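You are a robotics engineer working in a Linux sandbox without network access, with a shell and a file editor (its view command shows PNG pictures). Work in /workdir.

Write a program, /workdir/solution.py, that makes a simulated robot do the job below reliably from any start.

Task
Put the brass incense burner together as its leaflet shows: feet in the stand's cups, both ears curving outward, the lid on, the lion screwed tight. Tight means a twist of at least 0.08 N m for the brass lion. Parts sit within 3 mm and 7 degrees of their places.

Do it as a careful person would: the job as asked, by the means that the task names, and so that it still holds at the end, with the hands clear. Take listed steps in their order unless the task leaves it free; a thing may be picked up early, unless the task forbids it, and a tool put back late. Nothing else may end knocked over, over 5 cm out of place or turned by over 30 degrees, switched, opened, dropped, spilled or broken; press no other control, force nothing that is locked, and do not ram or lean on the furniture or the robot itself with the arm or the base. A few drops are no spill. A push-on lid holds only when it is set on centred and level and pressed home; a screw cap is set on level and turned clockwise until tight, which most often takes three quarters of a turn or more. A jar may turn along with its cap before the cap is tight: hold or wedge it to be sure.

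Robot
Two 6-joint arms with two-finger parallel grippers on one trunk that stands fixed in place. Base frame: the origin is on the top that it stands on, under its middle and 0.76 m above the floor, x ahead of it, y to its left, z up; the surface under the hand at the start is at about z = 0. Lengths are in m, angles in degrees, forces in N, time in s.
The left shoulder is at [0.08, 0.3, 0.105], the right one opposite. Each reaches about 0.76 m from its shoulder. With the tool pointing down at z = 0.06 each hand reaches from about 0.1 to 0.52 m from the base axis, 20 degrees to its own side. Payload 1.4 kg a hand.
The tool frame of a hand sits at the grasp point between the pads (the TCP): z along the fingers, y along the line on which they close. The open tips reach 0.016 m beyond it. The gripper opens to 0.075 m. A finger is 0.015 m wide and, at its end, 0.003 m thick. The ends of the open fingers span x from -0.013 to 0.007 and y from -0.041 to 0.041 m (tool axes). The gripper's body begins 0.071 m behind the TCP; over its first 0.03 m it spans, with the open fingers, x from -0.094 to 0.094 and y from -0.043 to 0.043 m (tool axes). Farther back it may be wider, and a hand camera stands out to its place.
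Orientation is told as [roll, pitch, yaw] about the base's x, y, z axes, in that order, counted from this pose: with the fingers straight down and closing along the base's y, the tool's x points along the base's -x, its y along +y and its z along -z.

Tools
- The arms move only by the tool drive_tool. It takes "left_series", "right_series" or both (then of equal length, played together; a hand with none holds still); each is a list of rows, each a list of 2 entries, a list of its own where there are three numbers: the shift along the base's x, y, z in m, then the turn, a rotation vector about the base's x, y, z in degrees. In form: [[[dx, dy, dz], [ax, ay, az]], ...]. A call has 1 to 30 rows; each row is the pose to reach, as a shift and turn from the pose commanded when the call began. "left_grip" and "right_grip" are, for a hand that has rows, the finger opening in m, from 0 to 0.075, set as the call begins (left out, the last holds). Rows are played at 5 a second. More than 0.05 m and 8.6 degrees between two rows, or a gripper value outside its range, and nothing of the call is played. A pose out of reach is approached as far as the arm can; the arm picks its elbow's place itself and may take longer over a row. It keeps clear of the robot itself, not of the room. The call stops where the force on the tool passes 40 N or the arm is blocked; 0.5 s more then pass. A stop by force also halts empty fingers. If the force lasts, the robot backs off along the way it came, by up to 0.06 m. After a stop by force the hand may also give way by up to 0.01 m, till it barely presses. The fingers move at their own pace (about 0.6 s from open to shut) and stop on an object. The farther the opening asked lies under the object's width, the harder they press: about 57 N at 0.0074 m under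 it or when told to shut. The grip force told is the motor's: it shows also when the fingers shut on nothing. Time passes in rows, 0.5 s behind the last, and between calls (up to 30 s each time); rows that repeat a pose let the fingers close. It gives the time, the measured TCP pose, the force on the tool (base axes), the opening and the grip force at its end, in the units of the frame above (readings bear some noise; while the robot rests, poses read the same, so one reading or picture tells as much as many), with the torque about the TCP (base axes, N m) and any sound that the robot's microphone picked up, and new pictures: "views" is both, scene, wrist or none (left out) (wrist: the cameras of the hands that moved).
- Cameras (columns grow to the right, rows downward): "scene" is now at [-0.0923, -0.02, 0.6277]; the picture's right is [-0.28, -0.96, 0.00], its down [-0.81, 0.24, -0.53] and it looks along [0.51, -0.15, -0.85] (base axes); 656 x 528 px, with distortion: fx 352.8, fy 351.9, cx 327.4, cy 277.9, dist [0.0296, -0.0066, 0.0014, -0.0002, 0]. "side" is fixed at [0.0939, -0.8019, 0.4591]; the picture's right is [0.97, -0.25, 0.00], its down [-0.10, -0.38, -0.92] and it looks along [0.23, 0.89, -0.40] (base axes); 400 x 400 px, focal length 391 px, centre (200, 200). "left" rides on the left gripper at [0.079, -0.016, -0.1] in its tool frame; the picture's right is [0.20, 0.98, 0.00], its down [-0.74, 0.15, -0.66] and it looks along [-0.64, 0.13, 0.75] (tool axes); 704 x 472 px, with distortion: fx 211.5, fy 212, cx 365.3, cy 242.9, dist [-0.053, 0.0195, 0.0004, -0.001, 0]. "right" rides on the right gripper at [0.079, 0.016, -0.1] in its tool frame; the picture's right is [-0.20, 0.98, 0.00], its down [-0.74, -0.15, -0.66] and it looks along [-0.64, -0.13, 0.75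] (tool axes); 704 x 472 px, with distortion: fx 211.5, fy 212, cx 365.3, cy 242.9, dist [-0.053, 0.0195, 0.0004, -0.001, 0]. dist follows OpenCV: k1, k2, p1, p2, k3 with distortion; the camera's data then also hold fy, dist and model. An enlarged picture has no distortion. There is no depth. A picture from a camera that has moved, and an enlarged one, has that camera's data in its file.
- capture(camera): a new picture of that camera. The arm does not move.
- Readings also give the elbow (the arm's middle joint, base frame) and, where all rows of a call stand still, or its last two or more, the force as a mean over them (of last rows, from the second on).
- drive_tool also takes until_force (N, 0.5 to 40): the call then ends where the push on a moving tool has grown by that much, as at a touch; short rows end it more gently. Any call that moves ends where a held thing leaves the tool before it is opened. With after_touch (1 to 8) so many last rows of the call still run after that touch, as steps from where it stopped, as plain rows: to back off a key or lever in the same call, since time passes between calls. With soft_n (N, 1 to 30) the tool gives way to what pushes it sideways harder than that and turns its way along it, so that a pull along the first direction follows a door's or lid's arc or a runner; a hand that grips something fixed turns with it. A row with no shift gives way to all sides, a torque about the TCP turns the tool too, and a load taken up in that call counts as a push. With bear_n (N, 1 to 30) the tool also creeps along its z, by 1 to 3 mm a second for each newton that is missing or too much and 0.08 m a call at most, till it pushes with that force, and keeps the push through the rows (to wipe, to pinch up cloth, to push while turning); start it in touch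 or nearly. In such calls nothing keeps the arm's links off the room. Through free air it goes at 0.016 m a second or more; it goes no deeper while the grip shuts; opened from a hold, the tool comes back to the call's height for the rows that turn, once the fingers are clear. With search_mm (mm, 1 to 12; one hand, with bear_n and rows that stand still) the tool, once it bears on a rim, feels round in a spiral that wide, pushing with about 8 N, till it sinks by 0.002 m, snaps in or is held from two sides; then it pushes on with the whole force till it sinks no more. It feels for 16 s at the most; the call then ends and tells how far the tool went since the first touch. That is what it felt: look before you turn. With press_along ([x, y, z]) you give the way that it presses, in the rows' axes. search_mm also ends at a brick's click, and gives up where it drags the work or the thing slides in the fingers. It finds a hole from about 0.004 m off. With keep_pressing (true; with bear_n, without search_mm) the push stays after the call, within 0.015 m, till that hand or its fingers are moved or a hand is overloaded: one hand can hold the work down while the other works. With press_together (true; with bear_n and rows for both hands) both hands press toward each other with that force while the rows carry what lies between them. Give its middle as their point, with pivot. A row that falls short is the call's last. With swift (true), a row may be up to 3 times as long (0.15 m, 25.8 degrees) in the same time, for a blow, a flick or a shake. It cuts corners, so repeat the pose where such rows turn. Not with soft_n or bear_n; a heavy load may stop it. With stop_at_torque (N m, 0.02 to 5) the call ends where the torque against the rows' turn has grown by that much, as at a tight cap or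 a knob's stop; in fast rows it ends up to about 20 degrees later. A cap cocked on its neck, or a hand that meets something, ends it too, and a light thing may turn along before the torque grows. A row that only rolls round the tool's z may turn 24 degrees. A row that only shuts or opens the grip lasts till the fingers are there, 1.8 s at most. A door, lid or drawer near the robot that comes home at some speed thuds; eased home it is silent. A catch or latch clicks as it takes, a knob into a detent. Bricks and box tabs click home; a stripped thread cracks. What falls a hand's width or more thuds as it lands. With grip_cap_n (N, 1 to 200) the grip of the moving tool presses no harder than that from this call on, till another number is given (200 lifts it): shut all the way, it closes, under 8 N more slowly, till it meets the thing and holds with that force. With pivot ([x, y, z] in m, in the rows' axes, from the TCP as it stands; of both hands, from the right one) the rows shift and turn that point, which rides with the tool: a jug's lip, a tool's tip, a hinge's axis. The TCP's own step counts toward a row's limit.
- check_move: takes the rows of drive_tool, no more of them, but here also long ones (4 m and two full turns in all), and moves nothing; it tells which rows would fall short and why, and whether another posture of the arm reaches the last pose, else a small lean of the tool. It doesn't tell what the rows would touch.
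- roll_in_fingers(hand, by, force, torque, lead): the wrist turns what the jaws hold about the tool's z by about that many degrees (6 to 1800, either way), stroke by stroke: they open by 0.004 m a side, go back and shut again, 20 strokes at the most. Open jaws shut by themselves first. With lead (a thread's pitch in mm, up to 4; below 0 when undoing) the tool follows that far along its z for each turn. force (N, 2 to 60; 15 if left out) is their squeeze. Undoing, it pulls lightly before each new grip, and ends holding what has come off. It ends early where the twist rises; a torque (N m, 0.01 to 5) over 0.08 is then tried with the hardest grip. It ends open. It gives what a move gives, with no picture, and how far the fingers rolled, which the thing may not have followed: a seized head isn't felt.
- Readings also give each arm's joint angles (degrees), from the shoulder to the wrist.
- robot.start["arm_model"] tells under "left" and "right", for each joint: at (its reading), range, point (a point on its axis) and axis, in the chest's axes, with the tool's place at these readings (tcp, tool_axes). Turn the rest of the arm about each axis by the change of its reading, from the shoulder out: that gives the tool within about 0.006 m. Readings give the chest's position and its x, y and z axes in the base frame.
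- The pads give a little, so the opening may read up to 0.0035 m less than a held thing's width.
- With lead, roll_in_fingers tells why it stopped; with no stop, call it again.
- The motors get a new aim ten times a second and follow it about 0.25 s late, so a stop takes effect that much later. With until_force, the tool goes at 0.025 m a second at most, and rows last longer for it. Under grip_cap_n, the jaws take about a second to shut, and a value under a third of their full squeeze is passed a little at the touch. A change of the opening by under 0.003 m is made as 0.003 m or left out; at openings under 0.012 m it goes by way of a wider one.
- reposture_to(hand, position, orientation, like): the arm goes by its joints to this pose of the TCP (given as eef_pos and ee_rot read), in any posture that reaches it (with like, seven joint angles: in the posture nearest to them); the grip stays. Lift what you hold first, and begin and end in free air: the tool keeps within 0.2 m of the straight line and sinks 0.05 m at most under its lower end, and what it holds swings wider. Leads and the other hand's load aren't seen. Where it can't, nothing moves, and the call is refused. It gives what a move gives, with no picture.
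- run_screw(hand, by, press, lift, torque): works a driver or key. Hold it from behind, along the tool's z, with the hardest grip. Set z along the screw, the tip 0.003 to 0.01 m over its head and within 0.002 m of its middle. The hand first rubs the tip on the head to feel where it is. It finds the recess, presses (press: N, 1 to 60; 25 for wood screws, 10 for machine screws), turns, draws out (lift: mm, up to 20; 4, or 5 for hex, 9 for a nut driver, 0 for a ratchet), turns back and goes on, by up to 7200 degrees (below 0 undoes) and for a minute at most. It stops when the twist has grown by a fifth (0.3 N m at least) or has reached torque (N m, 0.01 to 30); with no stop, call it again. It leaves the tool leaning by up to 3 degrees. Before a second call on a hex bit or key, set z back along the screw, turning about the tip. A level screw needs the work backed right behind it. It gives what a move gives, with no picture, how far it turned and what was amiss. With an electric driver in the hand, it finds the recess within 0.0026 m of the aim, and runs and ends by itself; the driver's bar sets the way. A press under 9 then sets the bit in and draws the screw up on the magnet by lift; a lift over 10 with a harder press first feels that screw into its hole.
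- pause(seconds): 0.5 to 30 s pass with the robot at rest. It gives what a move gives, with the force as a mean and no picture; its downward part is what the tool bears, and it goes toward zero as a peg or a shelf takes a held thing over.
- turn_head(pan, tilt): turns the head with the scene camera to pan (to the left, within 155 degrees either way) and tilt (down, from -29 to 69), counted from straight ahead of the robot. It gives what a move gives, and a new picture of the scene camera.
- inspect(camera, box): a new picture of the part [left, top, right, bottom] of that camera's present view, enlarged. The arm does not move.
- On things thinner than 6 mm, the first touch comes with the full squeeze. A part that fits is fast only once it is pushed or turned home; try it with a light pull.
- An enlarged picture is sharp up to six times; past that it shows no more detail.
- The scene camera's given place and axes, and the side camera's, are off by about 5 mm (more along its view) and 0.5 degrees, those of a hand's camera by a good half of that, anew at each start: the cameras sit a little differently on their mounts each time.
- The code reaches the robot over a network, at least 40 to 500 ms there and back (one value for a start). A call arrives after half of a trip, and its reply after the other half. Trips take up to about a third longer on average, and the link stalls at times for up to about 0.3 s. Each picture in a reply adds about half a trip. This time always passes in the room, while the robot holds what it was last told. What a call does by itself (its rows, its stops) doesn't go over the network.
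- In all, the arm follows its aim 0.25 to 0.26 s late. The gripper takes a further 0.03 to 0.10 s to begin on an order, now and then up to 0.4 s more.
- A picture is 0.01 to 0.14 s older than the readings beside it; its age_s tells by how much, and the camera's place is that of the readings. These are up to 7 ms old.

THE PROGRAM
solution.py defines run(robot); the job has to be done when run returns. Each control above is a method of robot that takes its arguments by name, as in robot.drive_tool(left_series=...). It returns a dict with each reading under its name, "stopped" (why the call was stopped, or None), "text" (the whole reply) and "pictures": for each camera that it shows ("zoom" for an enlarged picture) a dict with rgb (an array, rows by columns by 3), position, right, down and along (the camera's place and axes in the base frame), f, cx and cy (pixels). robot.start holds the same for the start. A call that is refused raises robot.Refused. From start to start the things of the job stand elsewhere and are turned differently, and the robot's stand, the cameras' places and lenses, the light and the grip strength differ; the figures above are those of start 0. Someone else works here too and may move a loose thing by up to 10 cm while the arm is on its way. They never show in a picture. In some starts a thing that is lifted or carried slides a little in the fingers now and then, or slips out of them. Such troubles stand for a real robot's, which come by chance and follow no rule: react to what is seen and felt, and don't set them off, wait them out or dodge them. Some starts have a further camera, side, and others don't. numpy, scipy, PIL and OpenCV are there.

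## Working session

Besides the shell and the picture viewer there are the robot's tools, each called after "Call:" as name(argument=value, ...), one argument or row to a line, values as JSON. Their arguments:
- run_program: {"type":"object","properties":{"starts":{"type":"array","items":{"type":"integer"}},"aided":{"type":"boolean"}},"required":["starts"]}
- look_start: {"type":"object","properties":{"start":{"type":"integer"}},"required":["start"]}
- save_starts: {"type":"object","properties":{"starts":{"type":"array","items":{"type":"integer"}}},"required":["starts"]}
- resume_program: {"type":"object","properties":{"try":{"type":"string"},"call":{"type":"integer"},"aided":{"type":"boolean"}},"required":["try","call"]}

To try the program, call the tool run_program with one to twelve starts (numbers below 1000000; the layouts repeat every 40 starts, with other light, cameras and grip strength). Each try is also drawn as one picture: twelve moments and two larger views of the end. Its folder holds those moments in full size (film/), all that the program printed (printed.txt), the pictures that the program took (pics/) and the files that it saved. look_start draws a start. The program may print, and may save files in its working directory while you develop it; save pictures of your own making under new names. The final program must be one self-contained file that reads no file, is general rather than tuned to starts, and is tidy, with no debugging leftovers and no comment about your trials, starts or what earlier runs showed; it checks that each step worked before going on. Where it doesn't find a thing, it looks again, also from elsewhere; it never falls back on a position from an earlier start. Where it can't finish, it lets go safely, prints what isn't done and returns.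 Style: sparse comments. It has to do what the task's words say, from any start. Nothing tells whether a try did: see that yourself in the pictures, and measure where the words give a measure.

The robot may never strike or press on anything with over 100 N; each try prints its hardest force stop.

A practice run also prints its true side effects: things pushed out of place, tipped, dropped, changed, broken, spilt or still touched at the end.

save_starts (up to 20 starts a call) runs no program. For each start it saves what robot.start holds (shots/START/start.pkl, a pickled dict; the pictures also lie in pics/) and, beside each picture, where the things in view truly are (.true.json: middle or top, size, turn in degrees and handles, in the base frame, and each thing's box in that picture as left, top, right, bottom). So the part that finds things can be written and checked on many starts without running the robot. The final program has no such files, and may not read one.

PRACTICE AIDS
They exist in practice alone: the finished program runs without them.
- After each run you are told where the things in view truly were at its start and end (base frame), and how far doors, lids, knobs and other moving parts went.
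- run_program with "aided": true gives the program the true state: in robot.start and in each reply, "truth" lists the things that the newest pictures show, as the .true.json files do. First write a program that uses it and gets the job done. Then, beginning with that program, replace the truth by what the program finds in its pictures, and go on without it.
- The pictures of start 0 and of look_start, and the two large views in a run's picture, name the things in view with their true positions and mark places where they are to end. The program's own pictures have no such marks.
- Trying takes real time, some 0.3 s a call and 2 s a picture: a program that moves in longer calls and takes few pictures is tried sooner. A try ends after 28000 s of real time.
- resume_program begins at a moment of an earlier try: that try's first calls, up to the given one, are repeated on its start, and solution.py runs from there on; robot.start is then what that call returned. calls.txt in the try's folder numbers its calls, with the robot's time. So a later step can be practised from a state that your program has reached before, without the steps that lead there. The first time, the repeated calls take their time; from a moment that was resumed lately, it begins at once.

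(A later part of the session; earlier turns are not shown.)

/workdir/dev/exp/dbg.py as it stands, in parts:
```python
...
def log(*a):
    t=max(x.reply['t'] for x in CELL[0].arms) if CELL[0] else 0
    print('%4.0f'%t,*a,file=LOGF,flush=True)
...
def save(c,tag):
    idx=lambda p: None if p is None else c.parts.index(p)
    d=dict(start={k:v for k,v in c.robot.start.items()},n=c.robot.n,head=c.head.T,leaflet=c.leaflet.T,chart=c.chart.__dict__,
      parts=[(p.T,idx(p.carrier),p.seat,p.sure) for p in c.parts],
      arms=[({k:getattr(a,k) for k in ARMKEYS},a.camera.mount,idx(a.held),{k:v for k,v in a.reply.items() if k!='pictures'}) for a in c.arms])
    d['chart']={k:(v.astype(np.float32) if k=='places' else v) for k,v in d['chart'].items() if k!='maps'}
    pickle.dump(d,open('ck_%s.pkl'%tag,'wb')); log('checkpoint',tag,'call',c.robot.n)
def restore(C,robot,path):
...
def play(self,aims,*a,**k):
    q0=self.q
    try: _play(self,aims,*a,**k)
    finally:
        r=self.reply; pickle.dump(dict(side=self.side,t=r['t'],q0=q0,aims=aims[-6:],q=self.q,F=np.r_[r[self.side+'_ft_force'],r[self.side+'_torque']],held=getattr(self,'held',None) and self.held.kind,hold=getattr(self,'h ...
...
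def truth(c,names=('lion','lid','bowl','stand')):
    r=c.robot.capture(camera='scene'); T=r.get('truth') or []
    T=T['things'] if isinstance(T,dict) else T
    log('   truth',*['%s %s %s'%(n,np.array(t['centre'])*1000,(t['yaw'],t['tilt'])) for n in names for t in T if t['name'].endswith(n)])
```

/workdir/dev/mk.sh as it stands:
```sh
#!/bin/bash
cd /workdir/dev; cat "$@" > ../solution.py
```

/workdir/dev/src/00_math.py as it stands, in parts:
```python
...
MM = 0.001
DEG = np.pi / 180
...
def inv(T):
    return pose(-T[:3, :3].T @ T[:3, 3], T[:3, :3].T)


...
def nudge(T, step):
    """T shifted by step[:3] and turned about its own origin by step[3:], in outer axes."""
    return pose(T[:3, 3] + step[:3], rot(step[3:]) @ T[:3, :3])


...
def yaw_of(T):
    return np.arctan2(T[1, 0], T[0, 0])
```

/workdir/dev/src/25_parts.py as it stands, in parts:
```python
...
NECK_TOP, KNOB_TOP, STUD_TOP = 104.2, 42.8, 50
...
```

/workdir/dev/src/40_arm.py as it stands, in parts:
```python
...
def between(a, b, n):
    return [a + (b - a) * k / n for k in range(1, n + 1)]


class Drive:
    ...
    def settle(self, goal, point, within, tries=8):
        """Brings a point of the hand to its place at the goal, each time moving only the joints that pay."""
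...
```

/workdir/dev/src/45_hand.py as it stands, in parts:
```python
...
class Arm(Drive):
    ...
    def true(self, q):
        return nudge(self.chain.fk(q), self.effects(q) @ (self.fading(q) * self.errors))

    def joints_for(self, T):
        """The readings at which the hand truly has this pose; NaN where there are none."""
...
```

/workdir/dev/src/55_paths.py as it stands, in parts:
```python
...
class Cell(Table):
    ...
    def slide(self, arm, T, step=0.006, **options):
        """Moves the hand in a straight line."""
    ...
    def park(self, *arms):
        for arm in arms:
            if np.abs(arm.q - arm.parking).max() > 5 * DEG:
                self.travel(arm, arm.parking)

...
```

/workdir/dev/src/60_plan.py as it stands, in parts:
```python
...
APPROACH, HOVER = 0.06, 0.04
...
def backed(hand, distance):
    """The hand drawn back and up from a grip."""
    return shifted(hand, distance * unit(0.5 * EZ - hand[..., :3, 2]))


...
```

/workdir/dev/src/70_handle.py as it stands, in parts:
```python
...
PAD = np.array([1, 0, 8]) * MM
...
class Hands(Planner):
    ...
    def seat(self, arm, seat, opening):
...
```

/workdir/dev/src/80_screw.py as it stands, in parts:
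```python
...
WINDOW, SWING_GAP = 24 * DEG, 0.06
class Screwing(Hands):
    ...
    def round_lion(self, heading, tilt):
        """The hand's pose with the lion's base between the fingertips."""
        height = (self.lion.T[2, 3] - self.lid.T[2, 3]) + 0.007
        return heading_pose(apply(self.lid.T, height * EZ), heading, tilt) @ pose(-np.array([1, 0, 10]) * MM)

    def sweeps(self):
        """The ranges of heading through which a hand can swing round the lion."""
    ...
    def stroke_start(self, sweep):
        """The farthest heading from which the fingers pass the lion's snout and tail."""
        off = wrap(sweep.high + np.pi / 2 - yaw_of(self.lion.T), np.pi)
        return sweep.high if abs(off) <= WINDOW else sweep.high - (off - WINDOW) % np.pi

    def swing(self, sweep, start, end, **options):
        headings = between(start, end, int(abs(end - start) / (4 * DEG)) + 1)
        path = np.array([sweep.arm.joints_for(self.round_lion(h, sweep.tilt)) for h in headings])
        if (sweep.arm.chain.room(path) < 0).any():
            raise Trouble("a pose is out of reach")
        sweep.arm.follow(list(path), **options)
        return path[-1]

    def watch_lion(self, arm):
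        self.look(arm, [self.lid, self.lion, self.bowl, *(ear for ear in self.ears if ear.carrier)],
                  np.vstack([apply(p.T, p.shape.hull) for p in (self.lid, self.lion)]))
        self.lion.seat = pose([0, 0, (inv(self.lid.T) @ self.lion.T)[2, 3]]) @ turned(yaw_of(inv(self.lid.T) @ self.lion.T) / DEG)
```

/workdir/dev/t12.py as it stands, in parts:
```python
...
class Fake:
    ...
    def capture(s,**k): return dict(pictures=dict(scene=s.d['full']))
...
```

```bash
cd /workdir/dev && cat src/20_mesh.py src/30_vision.py src/35_pictures.py src/37_search.py
```

```text
# ---------------------------------------------------------------- meshes (millimetres in, metres out)

def lathe(profile, at=(0, 0, 0), axis=EZ, sides=48):
    """Rings of a turned body, from (radius, height) pairs that run counter-clockwise round its section."""
    axis = unit(axis)
    u = unit(np.cross(EY if abs(axis[1]) < 0.9 else EZ, axis))
    turn = np.arange(sides)[:, None] * 2 * np.pi / sides
    circle = np.cos(turn) * u + np.sin(turn) * np.cross(axis, u)
    return np.array([at + max(r, 1e-3) * circle + h * axis for r, h in profile])


def rod(start, end, r0, r1=None, sides=12):
    axis = np.subtract(end, start)
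    length = np.linalg.norm(axis)
    return lathe([(0, 0), (r0, 0), (r1 or r0, length), (0, length)], start, axis, sides)


def egg(centre, radii, lean=0, sides=20):
    arc = np.linspace(0, np.pi, sides // 2 + 1)
    ball = lathe(zip(np.sin(arc), -np.cos(arc)), sides=sides)
    return (ball * radii) @ rot(EX * lean * DEG).T + centre


def oblong(x, y, z, half_x, half_y, lean=0):
    corners = np.array([[1, -1, 0], [1, 1, 0], [-1, 1, 0], [-1, -1, 0]]) * [half_x, half_y, 0]
    return corners @ rot(EY * lean * DEG).T + [x, y, z]


def capped(rings):
    rings = np.array(rings, float)
    ends = [r.mean(0) + (r - r.mean(0)) * 1e-4 for r in (rings[0], rings[-1])]
    return np.array([ends[0], *rings, ends[1]])


def box(x, y, z0, z1, half_x, half_y):
    return capped([oblong(x, y, z, half_x, half_y) for z in (z0, z1)])


def thinned(points, spacing):
    return points[np.unique(np.round(points / spacing), axis=0, return_index=True)[1]]


class Shape:
    """Quads and edges of a body that is made of several stacks of rings."""

    def __init__(self, stacks, crease=32, tone="brass", spacing=2):
        self.tone, self.spacing = tone, spacing * MM
        quads, normals, edges, sides = [], [], [], []
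        for rings in stacks:
            rings = rings * MM
            ahead = np.roll(rings, -1, 1)
            q = np.stack([rings[:-1], ahead[:-1], ahead[1:], rings[1:]], 2)
            n = unit(np.cross(q[:, :, 2] - q[:, :, 0], q[:, :, 3] - q[:, :, 1]))
            quads.append(q.reshape(-1, 4, 3))
            normals.append(n.reshape(-1, 3))
            edges += [np.stack([rings[1:-1], ahead[1:-1]], 2), np.stack([rings[:-1], rings[1:]], 2)]
            sides += [np.stack([n[:-1], n[1:]], 2), np.stack([n, np.roll(n, 1, 1)], 2)]
        self.quads, self.normals = np.concatenate(quads), np.concatenate(normals)
        self.edges = np.concatenate([e.reshape(-1, 2, 3) for e in edges])
        self.sides = np.concatenate([s.reshape(-1, 2, 3) for s in sides])
        self.sharp = (self.sides[:, 0] * self.sides[:, 1]).sum(1) < np.cos(crease * DEG)
        corners = self.quads.reshape(-1, 3)
        self.middle = (corners.min(0) + corners.max(0)) / 2
        self.radius = np.linalg.norm(corners - self.middle, axis=1).max()

    def cloud(self):
        """Points all over the surface."""
        points = []
        for q in self.quads:
            lengths = np.linalg.norm(q - np.roll(q, -1, 0), axis=1) / self.spacing * 1.5
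            s = np.linspace(0, 1, int(lengths[::2].max()) + 2)[:, None, None]
            t = np.linspace(0, 1, int(lengths[1::2].max()) + 2)[:, None]
            points.append(((q[0] + s * (q[1] - q[0])) * (1 - t) + (q[3] + s * (q[2] - q[3])) * t).reshape(-1, 3))
        return thinned(np.concatenate(points), self.spacing)

    def sparse(self):
        return thinned(self.cloud, self.radius / 10)

    def tree(self):
        return cKDTree(self.cloud)

    def hull(self):
        return self.cloud[ConvexHull(self.cloud).vertices]


# ---------------------------------------------------------------- fitting meshes to pictures

class Body:
    """A rigid thing: its pose, where it is expected before a fit, and the covariance of that."""

    def __init__(self, T, shape=None, spread=None):
        self.shape = shape
        self.expect(T, spread)

    def expect(self, T, spread):
        self.T, self.expected, self.doubt = T, T, spread


class Rider:
    """A shape that goes wherever a body goes."""

    def __init__(self, body, shape):
        self.body, self.shape = body, shape

    @property
    def T(self):
        return self.body.T


def doubt(xy, z, tilt, yaw):
    return np.diag([xy * MM, xy * MM, z * MM, tilt * DEG, tilt * DEG, yaw * DEG]) ** 2


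def camera_pose(picture):
    axes = np.array([picture["right"], picture["down"], picture["along"]]).T
    return pose(picture["position"], Rotation.from_matrix(axes).as_matrix())


def brassiness(rgb):
    red, green, blue = np.moveaxis(rgb, -1, 0)
    return (np.minimum(red, 1.5 * green) - blue) / (red + blue + 12)


def likeness(rgb, tone):
    """How well colours suit a material, from 0 to 1."""
    warmth = brassiness(rgb)
    if tone == "dark":
        return np.clip((190 - rgb.max(-1)) / 90, 0, 1) * np.clip((0.3 - warmth) / 0.15, 0, 1)
    return np.clip((warmth - 0.2) / (0.3 if tone == "brass" else 0.1), 0, 1)


class View:
    """An undistorted picture from a camera that rides on a body."""

    def __init__(self, picture, body, mount=None):
        self.body, self.mount = body, np.eye(4) if mount is None else mount
        self.f = np.array([picture["f"], picture.get("fy", picture["f"])])
        self.centre = np.array([picture["cx"], picture["cy"]]) - 0.5
        self.lens = picture.get("dist")
        self.matrix = np.array([[self.f[0], 0, self.centre[0]], [0, self.f[1], self.centre[1]], [0, 0, 1]])
        self.rgb = np.asarray(picture["rgb"])
        if self.lens is not None:
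            self.rgb = cv2.undistort(self.rgb, self.matrix, np.array(self.lens, float))
        self.size = np.array(self.rgb.shape[1::-1])
        self.blurred = {}

    @property
    def T(self):
        return self.body.T @ self.mount

    def project(self, points):
        p = apply(inv(self.T), points)
        return p[..., :2] / np.maximum(p[..., 2:], 1e-3) * self.f + self.centre

    def rays(self, pixels):
        xy = (np.asarray(pixels, float) - self.centre) / self.f
        return np.concatenate([xy, np.ones_like(xy[..., :1])], -1) @ self.T[:3, :3].T

    def on_level(self, pixels, height):
        rays, eye = self.rays(pixels), self.T[:3, 3]
        return eye + rays * (height - eye[2]) / np.minimum(rays[..., 2:], -1e-3)

    def inside(self, pixels, margin=0):
        return ((pixels > margin) & (pixels < self.size - 1 - margin)).all(-1)

    def smooth(self, scale):
        if scale not in self.blurred:
            self.blurred[scale] = cv2.GaussianBlur(self.rgb.astype(np.float32), (0, 0), 0.6 * scale)
        return self.blurred[scale]

    def hidden(self, points, bodies):
        """Which of these points lie behind one of the bodies."""
        eye = self.T[:3, 3]
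        covered = np.zeros(len(points), bool)
        for body in bodies:
            back, shape = inv(body.T), body.shape
            local_eye = apply(back, eye)
            rays = apply(back, points) - local_eye
            near = np.flatnonzero(~covered & (np.linalg.norm(
                np.cross(unit(rays), shape.middle - local_eye), axis=1) < shape.radius))
            if not len(near):
                continue
            reach = ((shape.quads[:, 0] - local_eye) * shape.normals).sum(1)
            front = reach < 0
            quads, rays = shape.quads[front] - local_eye, rays[near]
            walls = unit(np.cross(quads, np.roll(quads, -1, 1)) * 1e6).astype(np.float32)
            probe = rays.astype(np.float32)
            i, j = np.nonzero((probe @ walls[:, 0].T <= 0) & (probe @ walls[:, 2].T <= 0))
            hit = ((probe[i] * walls[j, 1]).sum(1) <= 0) & ((probe[i] * walls[j, 3]).sum(1) <= 0)
            i, j = i[hit], j[hit]
            share = reach[front][j] / np.minimum((rays[i] * shape.normals[front][j]).sum(1), -1e-12)
            covered[near[i[(1 - share) * np.linalg.norm(rays[i], axis=1) > 0.5 * MM]]] = True
        return covered

    def contour(self, body, blockers, count=260):
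        """Visible outline and crease points of a body: places, picture normals, outline flags, sources."""
        shape, eye = body.shape, apply(inv(body.T), self.T[:3, 3])
        ray = unit(shape.edges.mean(1) - eye)
        facing = (shape.sides * ray[:, None]).sum(2) < 0
        outline = facing[:, 0] != facing[:, 1]
        index = np.flatnonzero(outline | (shape.sharp & facing[:, 0]))
        normal = np.cross(shape.edges[index, 1] - shape.edges[index, 0], ray[index])
        length = np.cumsum(np.linalg.norm(normal, axis=1))
        step = np.interp((np.arange(2 * count) + 0.5) * length[-1] / (2 * count),
                         np.r_[0, length], np.arange(len(index) + 1))
        index, normal, share = index[step.astype(int)], unit(normal[step.astype(int)]), step[:, None] % 1
        outward = unit(shape.sides[index].sum(1))
        normal *= np.where((normal * outward).sum(1) < 0, -1, 1)[:, None]
        local = shape.edges[index, 0] * (1 - share) + shape.edges[index, 1] * share
        points = apply(body.T, local)
        keep = np.flatnonzero(self.inside(self.project(points), 4))
        lifted = local + 0.15 * MM * np.where(outline[index, None], normal, outward)
        keep = keep[~self.hidden(apply(body.T, lifted[keep]), blockers)]
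        across = unit((normal[keep] @ body.T[:3, :3].T @ self.T[:3, :3])[:, :2])
        return points[keep], across, outline[index[keep]], (index[keep], share[keep])

    def edges_near(self, pixels, across, outline, span, tone):
        """The four likeliest edges on each point's normal: offsets in pixels and strengths."""
        scale = max(1, int(round(span / 9)))
        reach = int(np.ceil(span / scale)) + 4
        steps = np.arange(-reach, reach + 1) * scale
        line = pixels[:, None] + steps[:, None] * across[:, None]
        along = across[:, None, ::-1] * [1, -1] * 1.5 * scale
        colour = sum(cv2.remap(self.smooth(scale), (line + k * along).astype(np.float32), None,
                               cv2.INTER_LINEAR, borderMode=cv2.BORDER_REPLICATE) for k in (-1, 0, 1)) / 3
        slope = np.linalg.norm(np.gradient(colour, axis=1), axis=2)
        suits = likeness(colour, tone)

        def at(values, k):
            return values[:, 3 + k:values.shape[1] - 3 + k]

        before, here, after = at(slope, -1), at(slope, 0), at(slope, 1)
        ridge = np.maximum(here - np.minimum(at(slope, -3), at(slope, 3)) - 0.7, 0)
        strength = ridge / (ridge + 0.04 * (at(colour.max(2), 0) + 40))
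        inner, outer = at(suits, -2), at(suits, 2)
        strength *= np.where(outline[:, None], 0.45 * inner + 0.55 * np.maximum(inner - outer, 0),
                             0.45 * np.minimum(inner, outer))
        strength *= (here > before) & (here >= after)
        place = steps[3:-3] + scale * np.clip(
            0.5 * (after - before) / np.maximum(2 * here - before - after, 1e-6), -0.5, 0.5)
        best = np.argsort(-strength, 1)[:, :4]
        return np.take_along_axis(place, best, 1), np.take_along_axis(strength, best, 1)


class Match:
    """The edges found near one body's contour in one view."""

    def __init__(self, view, body, blockers, span):
        self.view, self.body = view, body
        self.points, across, self.outline, self.source = view.contour(body, blockers)
        self.valid = len(self.points) >= 12
        if not self.valid:
            return
        T = view.T
        p = apply(inv(T), self.points)
        self.pixels, self.across = view.project(self.points), across
        self.pull = (np.c_[across, -(across * p[:, :2] / p[:, 2:]).sum(1)] * view.f[0] / p[:, 2:]) @ T[:3, :3].T
        self.per_mm = np.median(view.f[0] / p[:, 2]) * MM
        self.span = max(span * self.per_mm, 2.5)
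        self.grain = max(0.7, 0.2 * self.per_mm)
        self.places, self.strengths = view.edges_near(self.pixels, across, self.outline, self.span, body.shape.tone)

    def jacobian(self, free):
        J = np.zeros((len(self.points), 6 * len(free)))
        for body, sign in ((self.body, 1), (self.view.body, -1)):
            if body in free:
                k = 6 * free.index(body)
                J[:, k:k + 6] += sign * np.c_[self.pull, np.cross(self.points - body.T[:3, 3], self.pull)]
        return J

    def targets(self, moved, width):
        """Where each point is drawn to and how firmly."""
        width = max(width * self.span, self.grain)
        like = self.strengths * np.exp(-0.5 * ((self.places - moved[:, None]) / width) ** 2)
        total = like.sum(1) + 1e-9
        return (like * self.places).sum(1) / total, total / (total + 0.25) * 0.25 / width ** 2

    def support(self):
        """How much of the contour lies on an edge, from 0 to 1."""
        near = np.exp(-0.5 * (self.places / (1.5 * self.grain)) ** 2)
        return (np.minimum(self.strengths / 0.2, 1) * near).max(1).sum() / (len(near) + 8)


def fit(views, bodies, free, blockers=(), spans=(5, 2.5, 1.2, 1.2), links=()):
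    """Moves the free bodies till the meshes lie on the pictures' edges. Returns each body's support per view.

    A link (body, carrier, relative pose, doubt) keeps a body near its place on another."""
    blockers = [*bodies, *(b for b in blockers if b not in bodies)]
    for span in spans:
        matches = [m for m in (Match(v, b, blockers, span) for v in views for b in bodies) if m.valid]
        jacobians = [m.jacobian(free) for m in matches]
        firm = block_diag(*(np.linalg.inv(body.doubt) for body in free))
        wanted = firm @ np.concatenate([offset(body.expected, body.T) for body in free])
        for body, carrier, relative, slack in links:
            rows = np.zeros((6, 6 * len(free)))
            i, j = 6 * free.index(body), 6 * free.index(carrier)
            rows[:, i:i + 6], rows[:, j:j + 6] = np.eye(6), -lever(body.T[:3, 3] - carrier.T[:3, 3])
            weighted = rows.T @ np.linalg.inv(slack)
            firm, wanted = firm + weighted @ rows, wanted + weighted @ offset(carrier.T @ relative, body.T)
        step = np.zeros(6 * len(free))
        for width in np.geomspace(0.6, 0.15, 14):
            A, b = firm.copy(), wanted.copy()
            for match, J in zip(matches, jacobians):
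                goal, weight = match.targets(J @ step, width)
                A += (J.T * weight) @ J
                b += J.T @ (weight * goal)
            step = np.linalg.solve(A, b)
        for k, body in enumerate(free):
            body.T = nudge(body.T, step[6 * k:6 * k + 6])
    left = np.linalg.inv(firm + 0.3 * (A - firm))
    for k, body in enumerate(free):
        body.doubt_left = left[6 * k:6 * k + 6, 6 * k:6 * k + 6]
    return {(v, b): m.support() for v in views for b in bodies for m in [Match(v, b, blockers, 1)] if m.valid}


def aim(view, bodies, blockers, degrees):
    """Swings a camera so that the bodies' outlines fall on the edges of the brass in its picture."""
    found = [view.contour(body, [*bodies, *blockers], 100) for body in bodies]
    points, across, outline = (np.concatenate([f[k] for f in found]) for k in range(3))
    if outline.sum() < 20:
        return
    T, across = view.T, across[outline]
    local = apply(inv(T), points[outline])
    gap = max(2, int(view.f[0] * 0.5 * DEG))
    brass = likeness(view.smooth(gap), "brass")
    grid = np.arange(-degrees, degrees + 0.1, 0.5) * DEG
    swings = np.array([(a, b, 0) for a in grid for b in grid])
    p = local @ Rotation.from_rotvec(swings).as_matrix()
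    pixels = p[..., :2] / p[..., 2:] * view.f + view.centre
    inner, outer = (cv2.remap(brass, (pixels + k * gap * across).astype(np.float32), None, cv2.INTER_LINEAR,
                              borderMode=cv2.BORDER_REPLICATE) for k in (-1, 1))
    best = swings[np.argmax((inner - 0.8 * outer).mean(1) - 0.05 * (swings ** 2).sum(1) / grid[0] ** 2)]
    view.body.T = T @ pose(axes=rot(best)) @ inv(view.mount)


def box_round(view, points, least=0):
    """The part of a camera's own picture that shows these points, or None."""
    local = apply(inv(view.T), points)
    local = local[(local[:, 2] > 0.01) & (np.linalg.norm(local[:, :2], axis=1) < 2.2 * local[:, 2])]
    if not len(local):
        return None
    lens = np.zeros(5) if view.lens is None else np.array(view.lens, float)
    pixels = cv2.projectPoints(local, np.zeros(3), np.zeros(3), view.matrix, lens)[0][:, 0]
    middle, half = (pixels.max(0) + pixels.min(0)) / 2, np.maximum(np.ptp(pixels, axis=0), least) / 2
    low, high = np.maximum(middle - half, 0).astype(int), np.minimum(middle + half, view.size).astype(int)
    return [*low.tolist(), *high.tolist()] if (high - low).min() > 20 else None


def mosaic(robot, box, size):
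    """One sharp picture of a large part of the scene camera's view, pieced together from enlargements."""
    low, high = np.array(box[:2]), np.array(box[2:])
    counts = np.ceil((high - low) / (size / 2.6)).astype(int)
    tiles = []
    for index in itertools.product(*map(range, counts)):
        corners = low + (high - low) * (np.array([index, index]) + [[0], [1]]) / counts + [[-6], [6]]
        part = np.clip(corners, 0, size).astype(int).ravel().tolist()
        tiles.append(robot.inspect(camera="scene", box=part)["pictures"]["zoom"])
    f = np.mean([tile["f"] for tile in tiles])
    starts = np.array([[-tile["cx"], -tile["cy"]] for tile in tiles]) * [[f / tile["f"]] for tile in tiles]
    ends = starts + [np.array(tile["rgb"].shape[1::-1]) * f / tile["f"] for tile in tiles]
    centre = -starts.min(0)
    canvas = np.zeros((*(ends.max(0) + centre).astype(int)[::-1], 3), np.uint8)
    for tile, start in zip(tiles, starts + centre):
        scale = f / tile["f"]
        warp = np.c_[np.eye(2) * scale, start + 4.5 * scale - 0.5]
        cv2.warpAffine(np.asarray(tile["rgb"])[4:-4, 4:-4], warp, canvas.shape[1::-1], canvas, cv2.INTER_LINEAR,
                       cv2.BORDER_TRANSPARENT)
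    return {**tiles[0], "rgb": canvas, "f": f, "fy": f, "cx": centre[0], "cy": centre[1]}


# ---------------------------------------------------------------- searching the table

def leaflet_in(view):
    """The leaflet's pose: where a band inside its border is brightest against a band outside."""
    along = np.linspace(0.05, 0.95, 10)[:, None]
    board = pose(axes=rot(EX * 63 * DEG))
    best, grid = np.array([0.5, 0, -90 * DEG]), np.array([0.25, 0.4, 75 * DEG])
    for band, counts in ((0.016, (36, 56, 31)), (0.006, (13, 13, 13)), (0.003, (9, 9, 9))):
        bright = np.log(view.smooth(max(1, round(band * view.f[0] / 1.6))).max(2) + 10)
        rings = []
        for inset in (band, -band):
            corners = np.array([[-1, 0, 0], [1, 0, 0], [1, 1, 0], [-1, 1, 0]]) * [0.21 - inset, 0.297 - 2 * inset, 0]
            ring = np.vstack([a + along * (b - a) for a, b in zip(corners, np.roll(corners, -1, 0))])
            rings.append(apply(board, ring + inset * EY))
        xs, ys, yaws = (c + np.linspace(-g, g, n) for c, g, n in zip(best, grid, counts))
        places = np.array([(x, y, 0) for x in xs for y in ys])[:, None]
        scores = []
        for yaw in yaws:
            inner, outer = (cv2.remap(bright, view.project(places + ring @ rot(EZ * yaw).T).astype(np.float32), None,
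                                      cv2.INTER_LINEAR, borderMode=cv2.BORDER_REPLICATE) for ring in rings)
            scores.append(np.clip(inner - outer, -0.3, 0.25).mean(1) + 0.15 * inner.mean(1))
        k, i = np.unravel_index(np.argmax(scores), np.shape(scores))
        best, grid = np.array([*places[i, 0, :2], yaws[k]]), 3 * grid / (np.array(counts) - 1)
    return pose([*best[:2], 0], rot(EZ * best[2]))


class Chart:
    """A picture redrawn on the table's plane, with a map for each material: 1 yes, -1 no, 0 hidden."""

    STEP, CORNER, SIZE = 0.002, np.array([-0.06, -0.56]), (450, 560)

    def __init__(self, view):
        self.eye = view.T[:3, 3]
        self.places = np.dstack(np.meshgrid(*map(np.arange, self.SIZE))) * self.STEP + self.CORNER
        pixels = view.project(np.dstack([self.places, np.zeros(self.SIZE[::-1])]))
        colour = cv2.remap(view.smooth(2), pixels.astype(np.float32), None, cv2.INTER_LINEAR)
        self.seen = view.inside(pixels, 12) & (colour.max(2) > 8)
        middle = self.seen & (np.linalg.norm(self.places - [0.22, -0.02], axis=2) < 0.18)
        red, green, blue = np.moveaxis(colour / np.median(colour[middle if middle.any() else self.seen], 0), 2, 0)
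        yellow, ruddy = (green - blue) / (green + blue + 0.08), (red - green) / (red + green + 0.08)
        brass = np.clip(np.minimum(yellow - 0.19, 2 * ruddy + 0.02) / 0.06, -1, 1)
        wood = np.clip(np.minimum(ruddy - 0.065, yellow) / 0.035, -1, 1) * (brass < 0)
        self.maps = {"brass": brass * self.seen, "wood": wood * self.seen}
        self.bare = self.seen & (np.abs(yellow) < 0.1) & (np.abs(ruddy) < 0.06) & (green > 0.55)

    def cells(self, points):
        """Where the rays through these points meet the table, in cells."""
        spread = self.eye[2] / np.maximum(self.eye[2] - points[..., 2:], 0.05)
        return (self.eye[:2] + (points[..., :2] - self.eye[:2]) * spread - self.CORNER) / self.STEP

    def outline(self, shape, T):
        """The cells that a body covers, as a padded mask and that mask's corner."""
        cells = np.round(self.cells(apply(T, shape.cloud))).astype(int)
        corner = cells.min(0) - 6
        mask = np.zeros((cells.max(0) + 7 - corner)[::-1], np.uint8)
        mask[tuple((cells - corner).T[::-1])] = 1
        return cv2.morphologyEx(mask, cv2.MORPH_CLOSE, np.ones((3, 3))), corner

    def window(self, values, corner, size):
        warp = np.float32([[1, 0, -corner[0]], [0, 1, -corner[1]]])
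        return cv2.warpAffine(values.astype(np.float32), warp, tuple(map(int, size)), flags=cv2.INTER_NEAREST)

    def cover(self, body):
        mask, corner = self.outline(body.shape, body.T)
        covered = self.window(cv2.dilate(mask, np.ones((3, 3))), -corner, self.SIZE) > 0
        for values in self.maps.values():
            values[covered] = 0

    def cover_leaflet(self, leaflet):
        corners = apply(leaflet.T, [[-0.21, 0, 0], [0.21, 0, 0], [0.21, 0.136, 0.265], [-0.21, 0.136, 0.265]])
        covered = cv2.fillConvexPoly(np.zeros(self.seen.shape, np.uint8), self.cells(corners).astype(np.int32), 1) > 0
        self.bare &= ~covered
        for values in self.maps.values():
            values[covered] = np.minimum(values[covered], 0.1)

    def match(self, shape, T, reach):
        """Slides a body up to reach over the table to where its outline suits the map best: score and pose."""
        mask, corner = self.outline(shape, T)
        rim = cv2.dilate(mask, np.ones((7, 7))) - mask
        template = (0.6 * mask / mask.sum() - 0.4 * rim / rim.sum()).astype(np.float32)
        n = int(reach / self.STEP)
        patch = self.window(self.maps[shape.tone], corner - n, np.array(mask.shape[::-1]) + 2 * n)
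        _, score, _, place = cv2.minMaxLoc(cv2.matchTemplate(patch, template, cv2.TM_CCORR))
        shrink = 1 - apply(T, shape.middle)[2] / self.eye[2]
        return score, shifted(T, [*((np.array(place) - n) * self.STEP * shrink), 0])

    def search(self, shape, poses, count):
        """The likeliest poses of a body anywhere on the table, from poses given about the origin."""
        solid = cv2.erode((self.maps[shape.tone] > 0.5).astype(np.uint8), np.ones((3, 3)))
        seeds = self.places[solid > 0]
        squares, index, sizes = np.unique(seeds // 0.09, axis=0, return_inverse=True, return_counts=True)
        found = []
        for k in np.flatnonzero(sizes >= 6):
            for T in poses:
                shrink = 1 - apply(T, shape.middle)[2] / self.eye[2]
                xy = self.eye[:2] + (seeds[index.ravel() == k].mean(0) - self.eye[:2]) * shrink
                found.append(self.match(shape, shifted(T, [*xy, 0]), 0.055))
        found = sorted(found, key=lambda f: -f[0])[:6 * count]
        found = sorted((self.match(shape, T, 0.008) for _, T in found), key=lambda f: -f[0])
        best = []
        for score, T in found:
            steps = [offset(T, other) for _, other in best]
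            if all(np.linalg.norm(s[:3]) > 0.015 or np.linalg.norm(s[3:]) > 22 * DEG for s in steps):
                best.append((score, T))
        return best[:count]
```

```bash
cd /workdir && ls runs/019_start23 | head -50; cat runs/019_start23/log.txt | grep -v ' look .* ok x1' | cut -c1-230 | tail -50
```

```text
L001.jpg
L002.jpg
L003.jpg
L004.jpg
L005.jpg
L006.jpg
L007.jpg
L008.jpg
L009.jpg
L010.jpg
L011.jpg
L012.jpg
L013.jpg
L014.jpg
L015.jpg
L016.jpg
L017.jpg
calls.txt
ck_s0.pkl
ck_s1.pkl
ck_s2.pkl
ck_s3.pkl
ck_s4.pkl
ck_s5.pkl
ck_s6.pkl
film
film.png
joints.pkl
log.txt
pics
printed.txt
solution.py
 405    lion 3.072214227373671 168.56831792587892
 405 checkpoint s1 call 242
 405 stroke 2 43.66131766471421
 417    gap 0.022
 420    turned 22 lag [-0.1 -0.2  0.1 -0.1 -0.2  0. ] [ 0.1 -0.  -0.3  0.2 -0.  -0. ] F [-0.2, -0.3, 1.0] [0.06, -0.08, -0.02]
 420    truth lion [215.  79. 192.] (149.0, 0) lid [216.  80. 148.] (-7.0, 0) bowl [216.  80.  78.] (-100.0, 0)
 422    turned 44 lag [ 0.1 -0.1 -0.  -0.2  0.2  0.3] [-0.4  0.3 -0.4 -0.   0.2 -0.1] F [0.3, 0.0, 0.7] [0.04, -0.04, -0.06]
 422    truth lion [215.  80. 192.] (128.0, 1) lid [216.  81. 148.] (-8.0, 1) bowl [216.  80.  78.] (-100.0, 0)
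 424    lion 2.969256000316385 126.70869908748492
 424 checkpoint s2 call 255
 424 stroke 3 138.0
 442    gap 0.0224
 446    turned 34 lag [ 0.2  0.2 -0.3  0.5  0.3 -0.5] [ 0.3 -0.8 -0.5 -0.7  0.2  0.5] F [-0.7, 1.3, -0.7] [-0.14, 0.02, 0.06]
 446    truth lion [214.  80. 192.] (94.0, 1) lid [216.  80. 148.] (-8.0, 1) bowl [216.  80.  78.] (-100.0, 0)
 449    turned 69 lag [ 0.3  0.1 -0.3  0.4  0.4 -0.8] [-0.2 -0.7 -1.  -0.6  0.6  0.7] F [-1.1, 0.3, 0.0] [-0.08, 0.06, 0.08]
 449    truth lion [214.  81. 192.] (60.0, 1) lid [216.  80. 148.] (-8.0, 1) bowl [216.  80.  78.] (-100.0, 0)
 453    turned 104 lag [ 0.1 -0.4  0.1 -0.1  0.4 -0.7] [-0.5 -0.7 -0.7 -0.1  1.   0.5] F [0.0, 0.0, 0.1] [-0.01, 0.09, 0.04]
 453    truth lion [215.  82. 192.] (25.0, 1) lid [216.  80. 148.] (-9.0, 1) bowl [216.  80.  78.] (-100.0, 0)
 456    turned 138 lag [-0.1 -0.4  0.1 -0.1  0.2 -0.7] [-0.6 -0.7 -0.9  0.3  0.8  0.5] F [0.8, 0.0, 2.2] [0.07, 0.1, 0.0]
 456    truth lion [216.  82. 192.] (-9.0, 1) lid [216.  80. 148.] (-11.0, 1) bowl [216.  80.  78.] (-100.0, 0)
 458    lion 2.645620887630102 -9.96503045128733
 458 checkpoint s3 call 274
 458 stroke 4 45.127969287547984
 466    gap 0.022
 469    turned 23 lag [-0.1 -0.2  0.4 -0.3 -0.3 -0.3] [0.4 0.2 0.6 0.3 0.  0.3] F [1.5, -0.4, 1.4] [0.03, -0.05, -0.02]
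 469    truth lion [219.  81. 192.] (-30.0, 1) lid [217.  80. 149.] (-11.0, 1) bowl [216.  80.  78.] (-100.0, 0)
 472    turned 45 lag [-0.1 -0.4  0.6 -0.3 -0.5 -0.3] [ 0.9  0.   0.4  0.5 -0.   0.1] F [0.5, -0.3, 0.9] [0.02, -0.03, 0.02]
 472    truth lion [219.  80. 192.] (-53.0, 2) lid [217.  80. 149.] (-11.0, 2) bowl [216.  80.  78.] (-100.0, 0)
 473    lion 2.4806381236054023 -54.29487492563529
 473 checkpoint s4 call 285
 473 stroke 5 138.0
 488    gap 0.0224
 492    turned 34 lag [ 0.   0.4 -0.4  0.3 -0.2  0.2] [ 0.2  1.1  0.1 -0.1 -0.3 -0. ] F [-1.1, 0.1, -0.8] [0.06, -0.06, 0.02]
 492    truth lion [218.  81. 192.] (-87.0, 1) lid [216.  80. 149.] (-11.0, 1) bowl [216.  80.  78.] (-100.0, 0)
 496    turned 69 lag [ 0.3  0.2  0.  -0.4  0.1  0.1] [-0.2  1.9  0.1  0.1  0.1  0.1] F [-1.0, 0.8, 0.6] [-0.03, -0.02, 0.01]
 496    truth lion [218.  80. 192.] (-122.0, 1) lid [216.  81. 149.] (-13.0, 1) bowl [216.  80.  78.] (-100.0, 0)
 499    turned 104 lag [ 0.1 -0.3  0.4 -0.6 -0.3 -0.1] [0.5 1.3 0.  0.5 0.2 0.3] F [-1.9, 0.9, -0.5] [0.01, -0.05, 0.07]
 499    truth lion [218.  79. 192.] (-156.0, 1) lid [216.  81. 149.] (-13.0, 1) bowl [216.  80.  78.] (-100.0, 0)
 503    turned 138 lag [ 0.2 -0.1  0.2 -0.4 -0.1  0.4] [ 0.1  1.1  0.1  0.1  0.  -0.2] F [1.3, 0.9, 2.5] [0.07, -0.14, 0.02]
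 503    truth lion [217.  78. 192.] (169.0, 1) lid [216.  81. 149.] (-13.0, 1) bowl [216.  80.  78.] (-100.0, 0)
 504    lion 2.1569605395202274 167.8682329549996
 504 checkpoint s5 call 302
 504 stroke 6 42.961232693834894
 512    gap 0.022
 515    turned 21 lag [-0.  -0.1  0.2 -0.1  0.  -0.3] [-0.1 -0.2  0.4  0.1  0.2  0.2] F [0.0, 0.5, 0.3] [-0.03, 0.01, 0.07]
 515    truth lion [216.  79. 191.] (149.0, 0) lid [216.  81. 148.] (-14.0, 0) bowl [216.  80.  78.] (-100.0, 0)
 518    turned 43 lag [ 0.  -0.   0.1 -0.  -0.1 -0.4] [0.2 0.3 0.3 0.2 0.1 0.4] F [-0.2, -0.3, 1.0] [-0.01, 0.03, 0.03]
 518    truth lion [215.  79. 191.] (127.0, 0) lid [217.  80. 148.] (-15.0, 0) bowl [216.  80.  78.] (-100.0, 0)
 519    lion 2.0038548509110115 126.30115408081839
 519 checkpoint s6 call 313
```

View /workdir/start0/pics/000_scene.png

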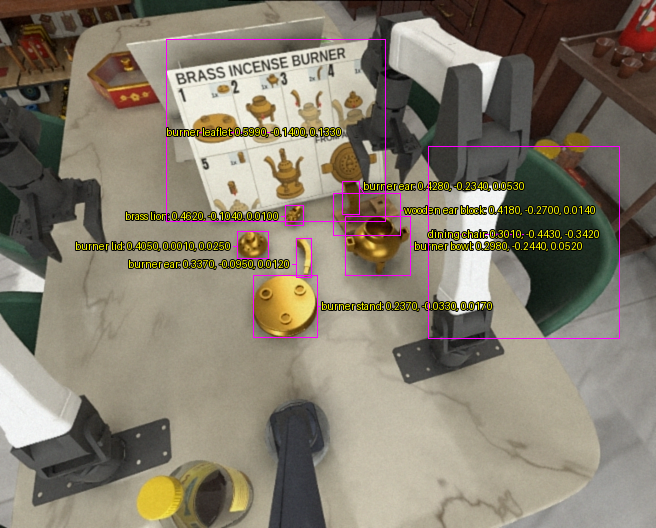

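```bash
cd /workdir/dev && cat > exp/e10.py <<'EOF'
def run(robot):
    c=restore(Screwing,robot,'/workdir/runs/019_start23/ck_s6.pkl')
    sw=c.sweeps()
    s=max(sw,key=lambda s:s.high-s.low); arm=s.arm; h=s.low
    for k in range(10):
        h1=c.stroke_start(s); log('stroke',k,(h1-s.low)/DEG)
        if h1<s.low+5*DEG: break
        c.swing(s,h,h1); c.watch_lion(arm); h=h1
        arm.settle(arm.joints_for(c.round_lion(h,s.tilt)),PAD,.8*MM,4)
        arm.play([arm.aim]*2,grip=0,grip_cap_n=20); log('   gap',arm.gap)
        n=int((h1-s.low)/(36*DEG))+1
        for h2 in between(h1,s.low,n):
            q=c.swing(s,h,h2,push=4); h=h2
            log('   turned %.0f'%((h1-h)/DEG),'lag',(q-arm.q)/DEG,'F',arm.reply[arm.side+'_ft_force'],arm.reply[arm.side+'_torque']); truth(c,('lion','lid','bowl'))
        arm.play([arm.aim]*2,grip=SWING_GAP)
        c.lion.T=nudge(c.lion.T,np.r_[0,0,0,0,0,h-h1]); c.lion.seat=inv(c.lid.T)@c.lion.T
        c.watch_lion(arm); log('   lion',c.lion.seat[2,3]/MM-KNOB_TOP,yaw_of(c.lion.T)/DEG); save(c,'s%d'%k)
    log(c.robot.last['text']); log(c.robot.capture(camera='scene').get('truth'))
    c.swing(s,h,s.entry); c.slide(arm,backed(arm.true(arm.q),APPROACH)); c.park(arm)
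EOF
./mk.sh src/[0-8]*.py exp/dbg.py exp/e10.py; tail -3 /workdir/runs/019_start23/calls.txt | cut -c1-200
```

```text
314 524.4 s drive_tool
315 528.0 s drive_tool
316 533.7 s drive_tool
```

Call:
resume_program(
  try="019_start23",
  call=313,
  aided=true,
)

```text
start 23: the program ran to its end; ended at 822 s after 179 calls; force stops 0; side effects: none; picture: runs/020_start23/film.png
truly, at the start (base frame, m): burner stand middle [0.216, 0.079, 0.017], turned 140.0 degrees; burner bowl middle [0.382, -0.088, 0.052], turned -42.0 degrees; burner lid middle [0.262, 0.221, 0.025], turned -85.0 degrees; burner ear middle [0.47, 0.033, 0.053], turned 34.0 degrees; burner ear middle [0.509, -0.025, 0.053], turned 34.0 degrees; brass lion middle [0.289, 0.003, 0.023], turned -35.0 degrees; burner leaflet middle [0.487, 0.218, 0.133], turned -45.0 degrees; wooden ear block middle [0.477, -0.004, 0.014], turned -56.0 degrees; sweets box leaflet middle [0.602, 0.432, 0.133], turned 135.0 degrees; dining chair middle [0.491, -0.207, -0.342], turned -132.0 degrees
truly, at the end (base frame, m): burner stand middle [0.216, 0.079, 0.017], turned 140.0 degrees; burner bowl middle [0.216, 0.08, 0.078], turned -100.0 degrees; burner lid middle [0.217, 0.081, 0.148], turned -34.0 degrees; burner ear middle [0.47, 0.033, 0.053], turned 34.0 degrees; burner ear middle [0.229, 0.151, 0.128], turned 80.0 degrees; brass lion middle [0.219, 0.082, 0.189], turned -54.0 degrees; burner leaflet middle [0.487, 0.218, 0.133], turned -45.0 degrees
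```

```bash
cd /workdir && cat runs/020_start23/log.txt | grep -v ' look .* ok x1' | cut -c1-1500 | grep -v checkpoint | tail -120
```

```text
 519 stroke 0 140.99999999999997
 544    gap 0.0224
 547    turned 35 lag [ 0.2  0.3 -0.4  0.6  0.5 -0.5] F [0.4, 0.6, -0.1] [-0.1, -0.03, 0.02]
 547    truth lion [215.  79. 191.] (92.0, 0) lid [217.  80. 148.] (-15.0, 0) bowl [216.  80.  78.] (-100.0, 0)
 550    turned 70 lag [-0.1  0.4 -0.5  0.4  0.  -0.8] F [-1.0, 0.7, -2.7] [-0.07, 0.01, 0.08]
 550    truth lion [214.  81. 191.] (58.0, 1) lid [216.  80. 149.] (-14.0, 1) bowl [216.  80.  78.] (-100.0, 0)
 554    turned 106 lag [ 0.3 -0.2  0.2 -0.3  0.5 -0.5] F [-0.1, 0.5, -1.6] [-0.01, 0.04, 0.0]
 554    truth lion [215.  82. 191.] (22.0, 1) lid [216.  80. 148.] (-15.0, 1) bowl [216.  80.  78.] (-100.0, 0)
 557    turned 141 lag [-0.2 -0.2  0.1 -0.3  0.  -0.6] F [2.1, -0.2, 0.6] [0.08, 0.12, -0.03]
 557    truth lion [216.  82. 191.] (-12.0, 1) lid [216.  80. 148.] (-15.0, 1) bowl [216.  80.  78.] (-100.0, 0)
 558    lion 1.530678349880752 -13.508828972885905
 558 stroke 1 44.53726019859138
 573    gap 0.022
 576    turned 22 lag [-0.  -0.  -0.  -0.1 -0.3  0. ] F [-0.5, 0.2, -0.6] [0.0, -0.06, 0.04]
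 576    truth lion [218.  82. 191.] (-33.0, 1) lid [217.  81. 149.] (-16.0, 1) bowl [216.  80.  78.] (-100.0, 0)
 578    turned 45 lag [-0.2  0.2 -0.   0.2 -0.7 -0.2] F [-1.2, 0.3, -1.5] [0.01, -0.05, 0.02]
 578    truth lion [219.  81. 191.] (-56.0, 1) lid [217.  80. 149.] (-17.0, 1) bowl [216.  80.  78.] (-100.0, 0)
 580    lion 1.4479229295144336 -57.54516843450642
 580 stroke 2 140.99999999999997
 601    gap 0.0224
 604    turned 35 lag [ 0.   0.1 -0.1 -0.1  0.  -0.1] F [0.6, -1.2, -0.1] [0.01, -0.05, 0.0]
 604    truth lion [218.  81. 191.] (-91.0, 1) lid [216.  81. 148.] (-17.0, 1) bowl [216.  80.  78.] (-100.0, 0)
 608    turned 70 lag [ 0.   0.3 -0.3 -0.  -0.1 -0.2] F [0.0, -0.5, 0.0] [0.07, -0.01, 0.02]
 608    truth lion [218.  80. 191.] (-126.0, 1) lid [216.  81. 148.] (-18.0, 1) bowl [216.  80.  78.] (-100.0, 0)
 612    turned 106 lag [ 0.2 -0.1  0.1 -0.4  0.1  0. ] F [0.2, -0.1, 1.1] [0.03, -0.07, 0.03]
 612    truth lion [218.  79. 191.] (-161.0, 1) lid [216.  81. 148.] (-18.0, 1) bowl [216.  80.  78.] (-100.0, 0)
 615    turned 141 lag [ 0.1  0.1 -0.1 -0.1 -0.2  0.2] F [-1.4, 0.8, -1.4] [-0.01, -0.07, 0.0]
 615    truth lion [216.  79. 190.] (163.0, 1) lid [216.  81. 148.] (-18.0, 1) bowl [216.  80.  78.] (-100.0, 0)
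 616    lion 0.9226374733066294 162.45981529437435
 616 stroke 3 40.50590446585164
 631    gap 0.022
 634    turned 20 lag [ 0.1  0.1 -0.1 -0.1 -0.1  0.1] F [0.4, 1.2, 0.9] [0.05, -0.02, 0.01]
 634    truth lion [215.  79. 190.] (145.0, 0) lid [216.  81. 148.] (-18.0, 0) bowl [216.  80.  78.] (-100.0, 0)
 636    turned 41 lag [ 0.   0.1 -0.1 -0.  -0.3 -0.1] F [-0.2, 0.1, 0.3] [0.06, -0.03, 0.06]
 636    truth lion [215.  80. 190.] (124.0, 0) lid [216.  81. 148.] (-19.0, 0) bowl [216.  80.  78.] (-100.0, 0)
 637    lion 0.8744967640992201 123.62231490755737
 637 stroke 4 140.99999999999997
 658    gap 0.0224
 661    turned 35 lag [ 0.3  0.5 -0.7  0.6  0.2 -0.5] F [-0.4, 1.1, -0.1] [-0.05, 0.01, 0.02]
 661    truth lion [214.  81. 190.] (90.0, 0) lid [216.  81. 148.] (-20.0, 0) bowl [216.  80.  78.] (-100.0, 0)
 664    turned 70 lag [ 0.4  0.4 -0.6  0.4  0.6 -0.4] F [-0.4, -1.1, 0.4] [-0.04, -0.01, 0.05]
 664    truth lion [214.  83. 190.] (55.0, 1) lid [216.  81. 148.] (-21.0, 1) bowl [216.  80.  78.] (-100.0, 0)
 667    turned 106 lag [ 0.3 -0.3  0.1 -0.1  0.5 -0.6] F [0.9, -1.7, 0.5] [0.0, 0.07, 0.0]
 667    truth lion [215.  83. 190.] (21.0, 0) lid [216.  81. 148.] (-21.0, 0) bowl [216.  80.  78.] (-100.0, 0)
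 671    turned 141 lag [ 0.2 -0.4  0.2 -0.5  0.2 -0.4] F [-0.3, -2.1, -0.4] [0.11, -0.01, 0.04]
 671    truth lion [216.  83. 190.] (-14.0, 0) lid [216.  81. 148.] (-21.0, 0) bowl [216.  80.  78.] (-100.0, 0)
 672    lion 0.6181389495631748 -15.784459873160815
 672 stroke 5 42.26162929831649
 687    gap 0.022
 690    turned 21 lag [ 0.3 -0.2  0.1 -0.1  0.2 -0. ] F [-0.8, -0.4, -0.8] [-0.02, -0.07, 0.08]
 690    truth lion [219.  82. 190.] (-34.0, 2) lid [217.  81. 149.] (-24.0, 1) bowl [216.  80.  78.] (-100.0, 0)
 692    turned 42 lag [-0.1 -0.1  0.1  0.1 -0.3 -0.4] F [-2.4, 0.2, -3.0] [-0.04, -0.03, 0.01]
 692    truth lion [219.  81. 190.] (-55.0, 1) lid [217.  81. 149.] (-42.0, 1) bowl [216.  80.  78.] (-100.0, 0)
 694    lion 0.4326306463743421 -56.79866571263478
 694 stroke 6 140.99999999999997
 715    gap 0.0224
 718    turned 35 lag [ 0.1  0.2 -0.1 -0.   0.1 -0.1] F [-0.6, 0.2, -0.3] [0.08, 0.02, 0.01]
 718    truth lion [217.  82. 190.] (-86.0, 1) lid [215.  81. 149.] (-68.0, 1) bowl [216.  80.  78.] (-100.0, 0)
 721    turned 70 lag [ 0.3 -0.   0.  -0.1  0.3 -0.2] F [-0.9, 0.8, -1.1] [0.03, -0.02, 0.05]
 721    truth lion [218.  81. 190.] (-122.0, 2) lid [216.  81. 149.] (-103.0, 2) bowl [216.  80.  78.] (-100.0, 0)
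 725    turned 106 lag [ 0.3 -0.1  0.1  0.   0.  -0.5] F [-0.1, -1.5, 0.8] [0.06, -0.02, 0.08]
 725    truth lion [219.  80. 190.] (-157.0, 2) lid [217.  81. 149.] (-137.0, 2) bowl [216.  80.  78.] (-100.0, 0)
 728    turned 141 lag [ 0.1  0.1 -0.1  0.1 -0.  -0.1] F [1.0, 1.0, -0.6] [0.02, -0.05, 0.02]
 728    truth lion [218.  79. 190.] (168.0, 2) lid [217.  81. 149.] (-173.0, 2) bowl [216.  80.  78.] (-100.0, 0)
 729    lion 0.5965621265492302 166.34610264281386
 729 stroke 7 44.392191814291145
 744    gap 0.022
 747    turned 22 lag [-0.  -0.3  0.4 -0.4 -0.2 -0.3] F [-1.7, 0.2, -2.7] [-0.08, 0.01, 0.03]
 747    truth lion [216.  79. 189.] (147.0, 0) lid [217.  81. 148.] (166.0, 0) bowl [216.  80.  78.] (-100.0, 0)
 750    turned 44 lag [ 0.2  0.1 -0.2 -0.   0.2 -0.2] F [-2.1, 0.8, -0.6] [0.03, 0.0, 0.04]
 750    truth lion [215.  80. 189.] (125.0, 0) lid [216.  81. 148.] (144.0, 0) bowl [216.  80.  78.] (-100.0, 0)
 751    lion 0.5128949753232064 123.92941563508738
 751 stroke 8 140.99999999999997
 772    gap 0.0224
 775    turned 35 lag [ 0.2 -0.1  0.1  0.1  0.1 -1.2] F [-0.8, 1.8, 0.0] [-0.11, 0.03, 0.08]
 775    truth lion [215.  80. 190.] (94.0, 1) lid [217.  80. 148.] (113.0, 1) bowl [216.  80.  78.] (-100.0, 0)
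 778    turned 70 lag [-0.3  0.  -0.2  0.5 -0.2 -1.5] F [0.4, 2.4, 0.0] [-0.08, 0.13, 0.0]
 778    truth lion [215.  80. 190.] (59.0, 1) lid [217.  79. 148.] (79.0, 1) bowl [216.  80.  78.] (-100.0, 0)
 781    turned 106 lag [ 0.  -0.3  0.1  0.4  0.4 -1.6] F [-0.1, -1.2, -0.5] [0.0, 0.12, 0.09]
 781    truth lion [216.  81. 190.] (24.0, 1) lid [217.  79. 148.] (44.0, 0) bowl [216.  80.  78.] (-100.0, 0)
 785    turned 141 lag [ 0.1 -0.3  0.3 -0.4  0.7 -1.3] F [-1.2, -0.1, -0.7] [0.09, 0.12, 0.1]
 785    truth lion [215.  83. 190.] (-11.0, 1) lid [215.  80. 148.] (10.0, 1) bowl [216.  80.  78.] (-100.0, 0)
 786    lion 0.5752244177886254 -12.173966457146621
 786 stroke 9 45.87212271433068
 801    gap 0.022
 803    turned 23 lag [ 0.3 -0.   0.   0.1 -0.2 -0.1] F [-0.2, -0.1, -0.5] [-0.01, -0.09, 0.08]
 803    truth lion [219.  82. 190.] (-31.0, 1) lid [217.  81. 148.] (-11.0, 1) bowl [216.  80.  78.] (-100.0, 0)
 806    turned 46 lag [ 0.1  0.3 -0.2  0.3 -0.2 -0.1] F [0.0, -0.8, -1.6] [-0.02, 0.01, 0.05]
 806    truth lion [219.  82. 190.] (-54.0, 1) lid [217.  81. 148.] (-34.0, 1) bowl [216.  80.  78.] (-100.0, 0)
 807    lion 0.48793043568559114 -56.18367267125685
 807 5.97 times; it has an f, cx and cy of its own
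 807 [{'name': 'burner stand', 'centre': [0.216, 0.079, 0.017], 'size': [0.128, 0.128, 0.034], 'yaw': 140.0, 'tilt': 0, 'foot_top_z': [0.0, 0.034]}, {'name': 'burner bowl', 'centre': [0.216, 0.08, 0.078], 'size': [0.129, 0.096, 0.104], 'yaw': -100.0, 'tilt': 0, 'foot_top_z': [0.026, 0.13]}, {'name': 'burner lid', 'centre': [0.217, 0.081, 0.148], 'size': [0.068, 0.068, 0.05], 'yaw': -34.0, 'tilt': 0, 'foot_top_z': [0.123, 0.173]}, {'name': 'burner ear', 'centre': [0.47, 0.033, 0.053], 'size': [0.039, 0.03, 0.083], 'yaw': 34.0, 'tilt': 2, 'foot_top_z': [0.011, 0.095]}, {'name': 'burner ear', 'centre': [0.229, 0.151, 0.128], 'size': [0.039, 0.03, 0.083], 'yaw': 80.0, 'tilt': 3, 'foot_top_z': [0.086, 0.17]}, {'name': 'brass lion', 'centre': [0.219, 0.082, 0.189], 'size': [0.024, 0.038, 0.046], 'yaw': -54.0, 'tilt': 0, 'foot_top_z': [0.166, 0.213]}, {'name': 'burner leaflet', 'centre': [0.487, 0.218, 0.133], 'size': [0.42, 0.193, 0.265], 'yaw': -45.0, 'tilt': 0, 'foot_top_z': [0.0, 0.265]}, {'name': 'wooden ear block', 'centre': [0.477, -0.004, 0.014], 'size': [0.14, 0.07, 0.028], 'yaw': -56.0, 'tilt': 0, 'foot_top_z': [0.0, 0.029]}, {'name': 'fish sauce bottle', 'centre': [-0.156, -0.057, 0.134], 'size': [0.072, 0.072, 0.268], 'yaw': 155.0, 'tilt': 0, 'foot_top_z': [0.0, 0.268]}, {'name': 'fish sauce bottle cap', 'centre': [-0.156, -0.057, 0.264], 'size': [0.032, 0.032, 0.016], 'yaw': 155.0, 'tilt': 0, 'foot_top_z': [0.256, 0.272]}]
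```

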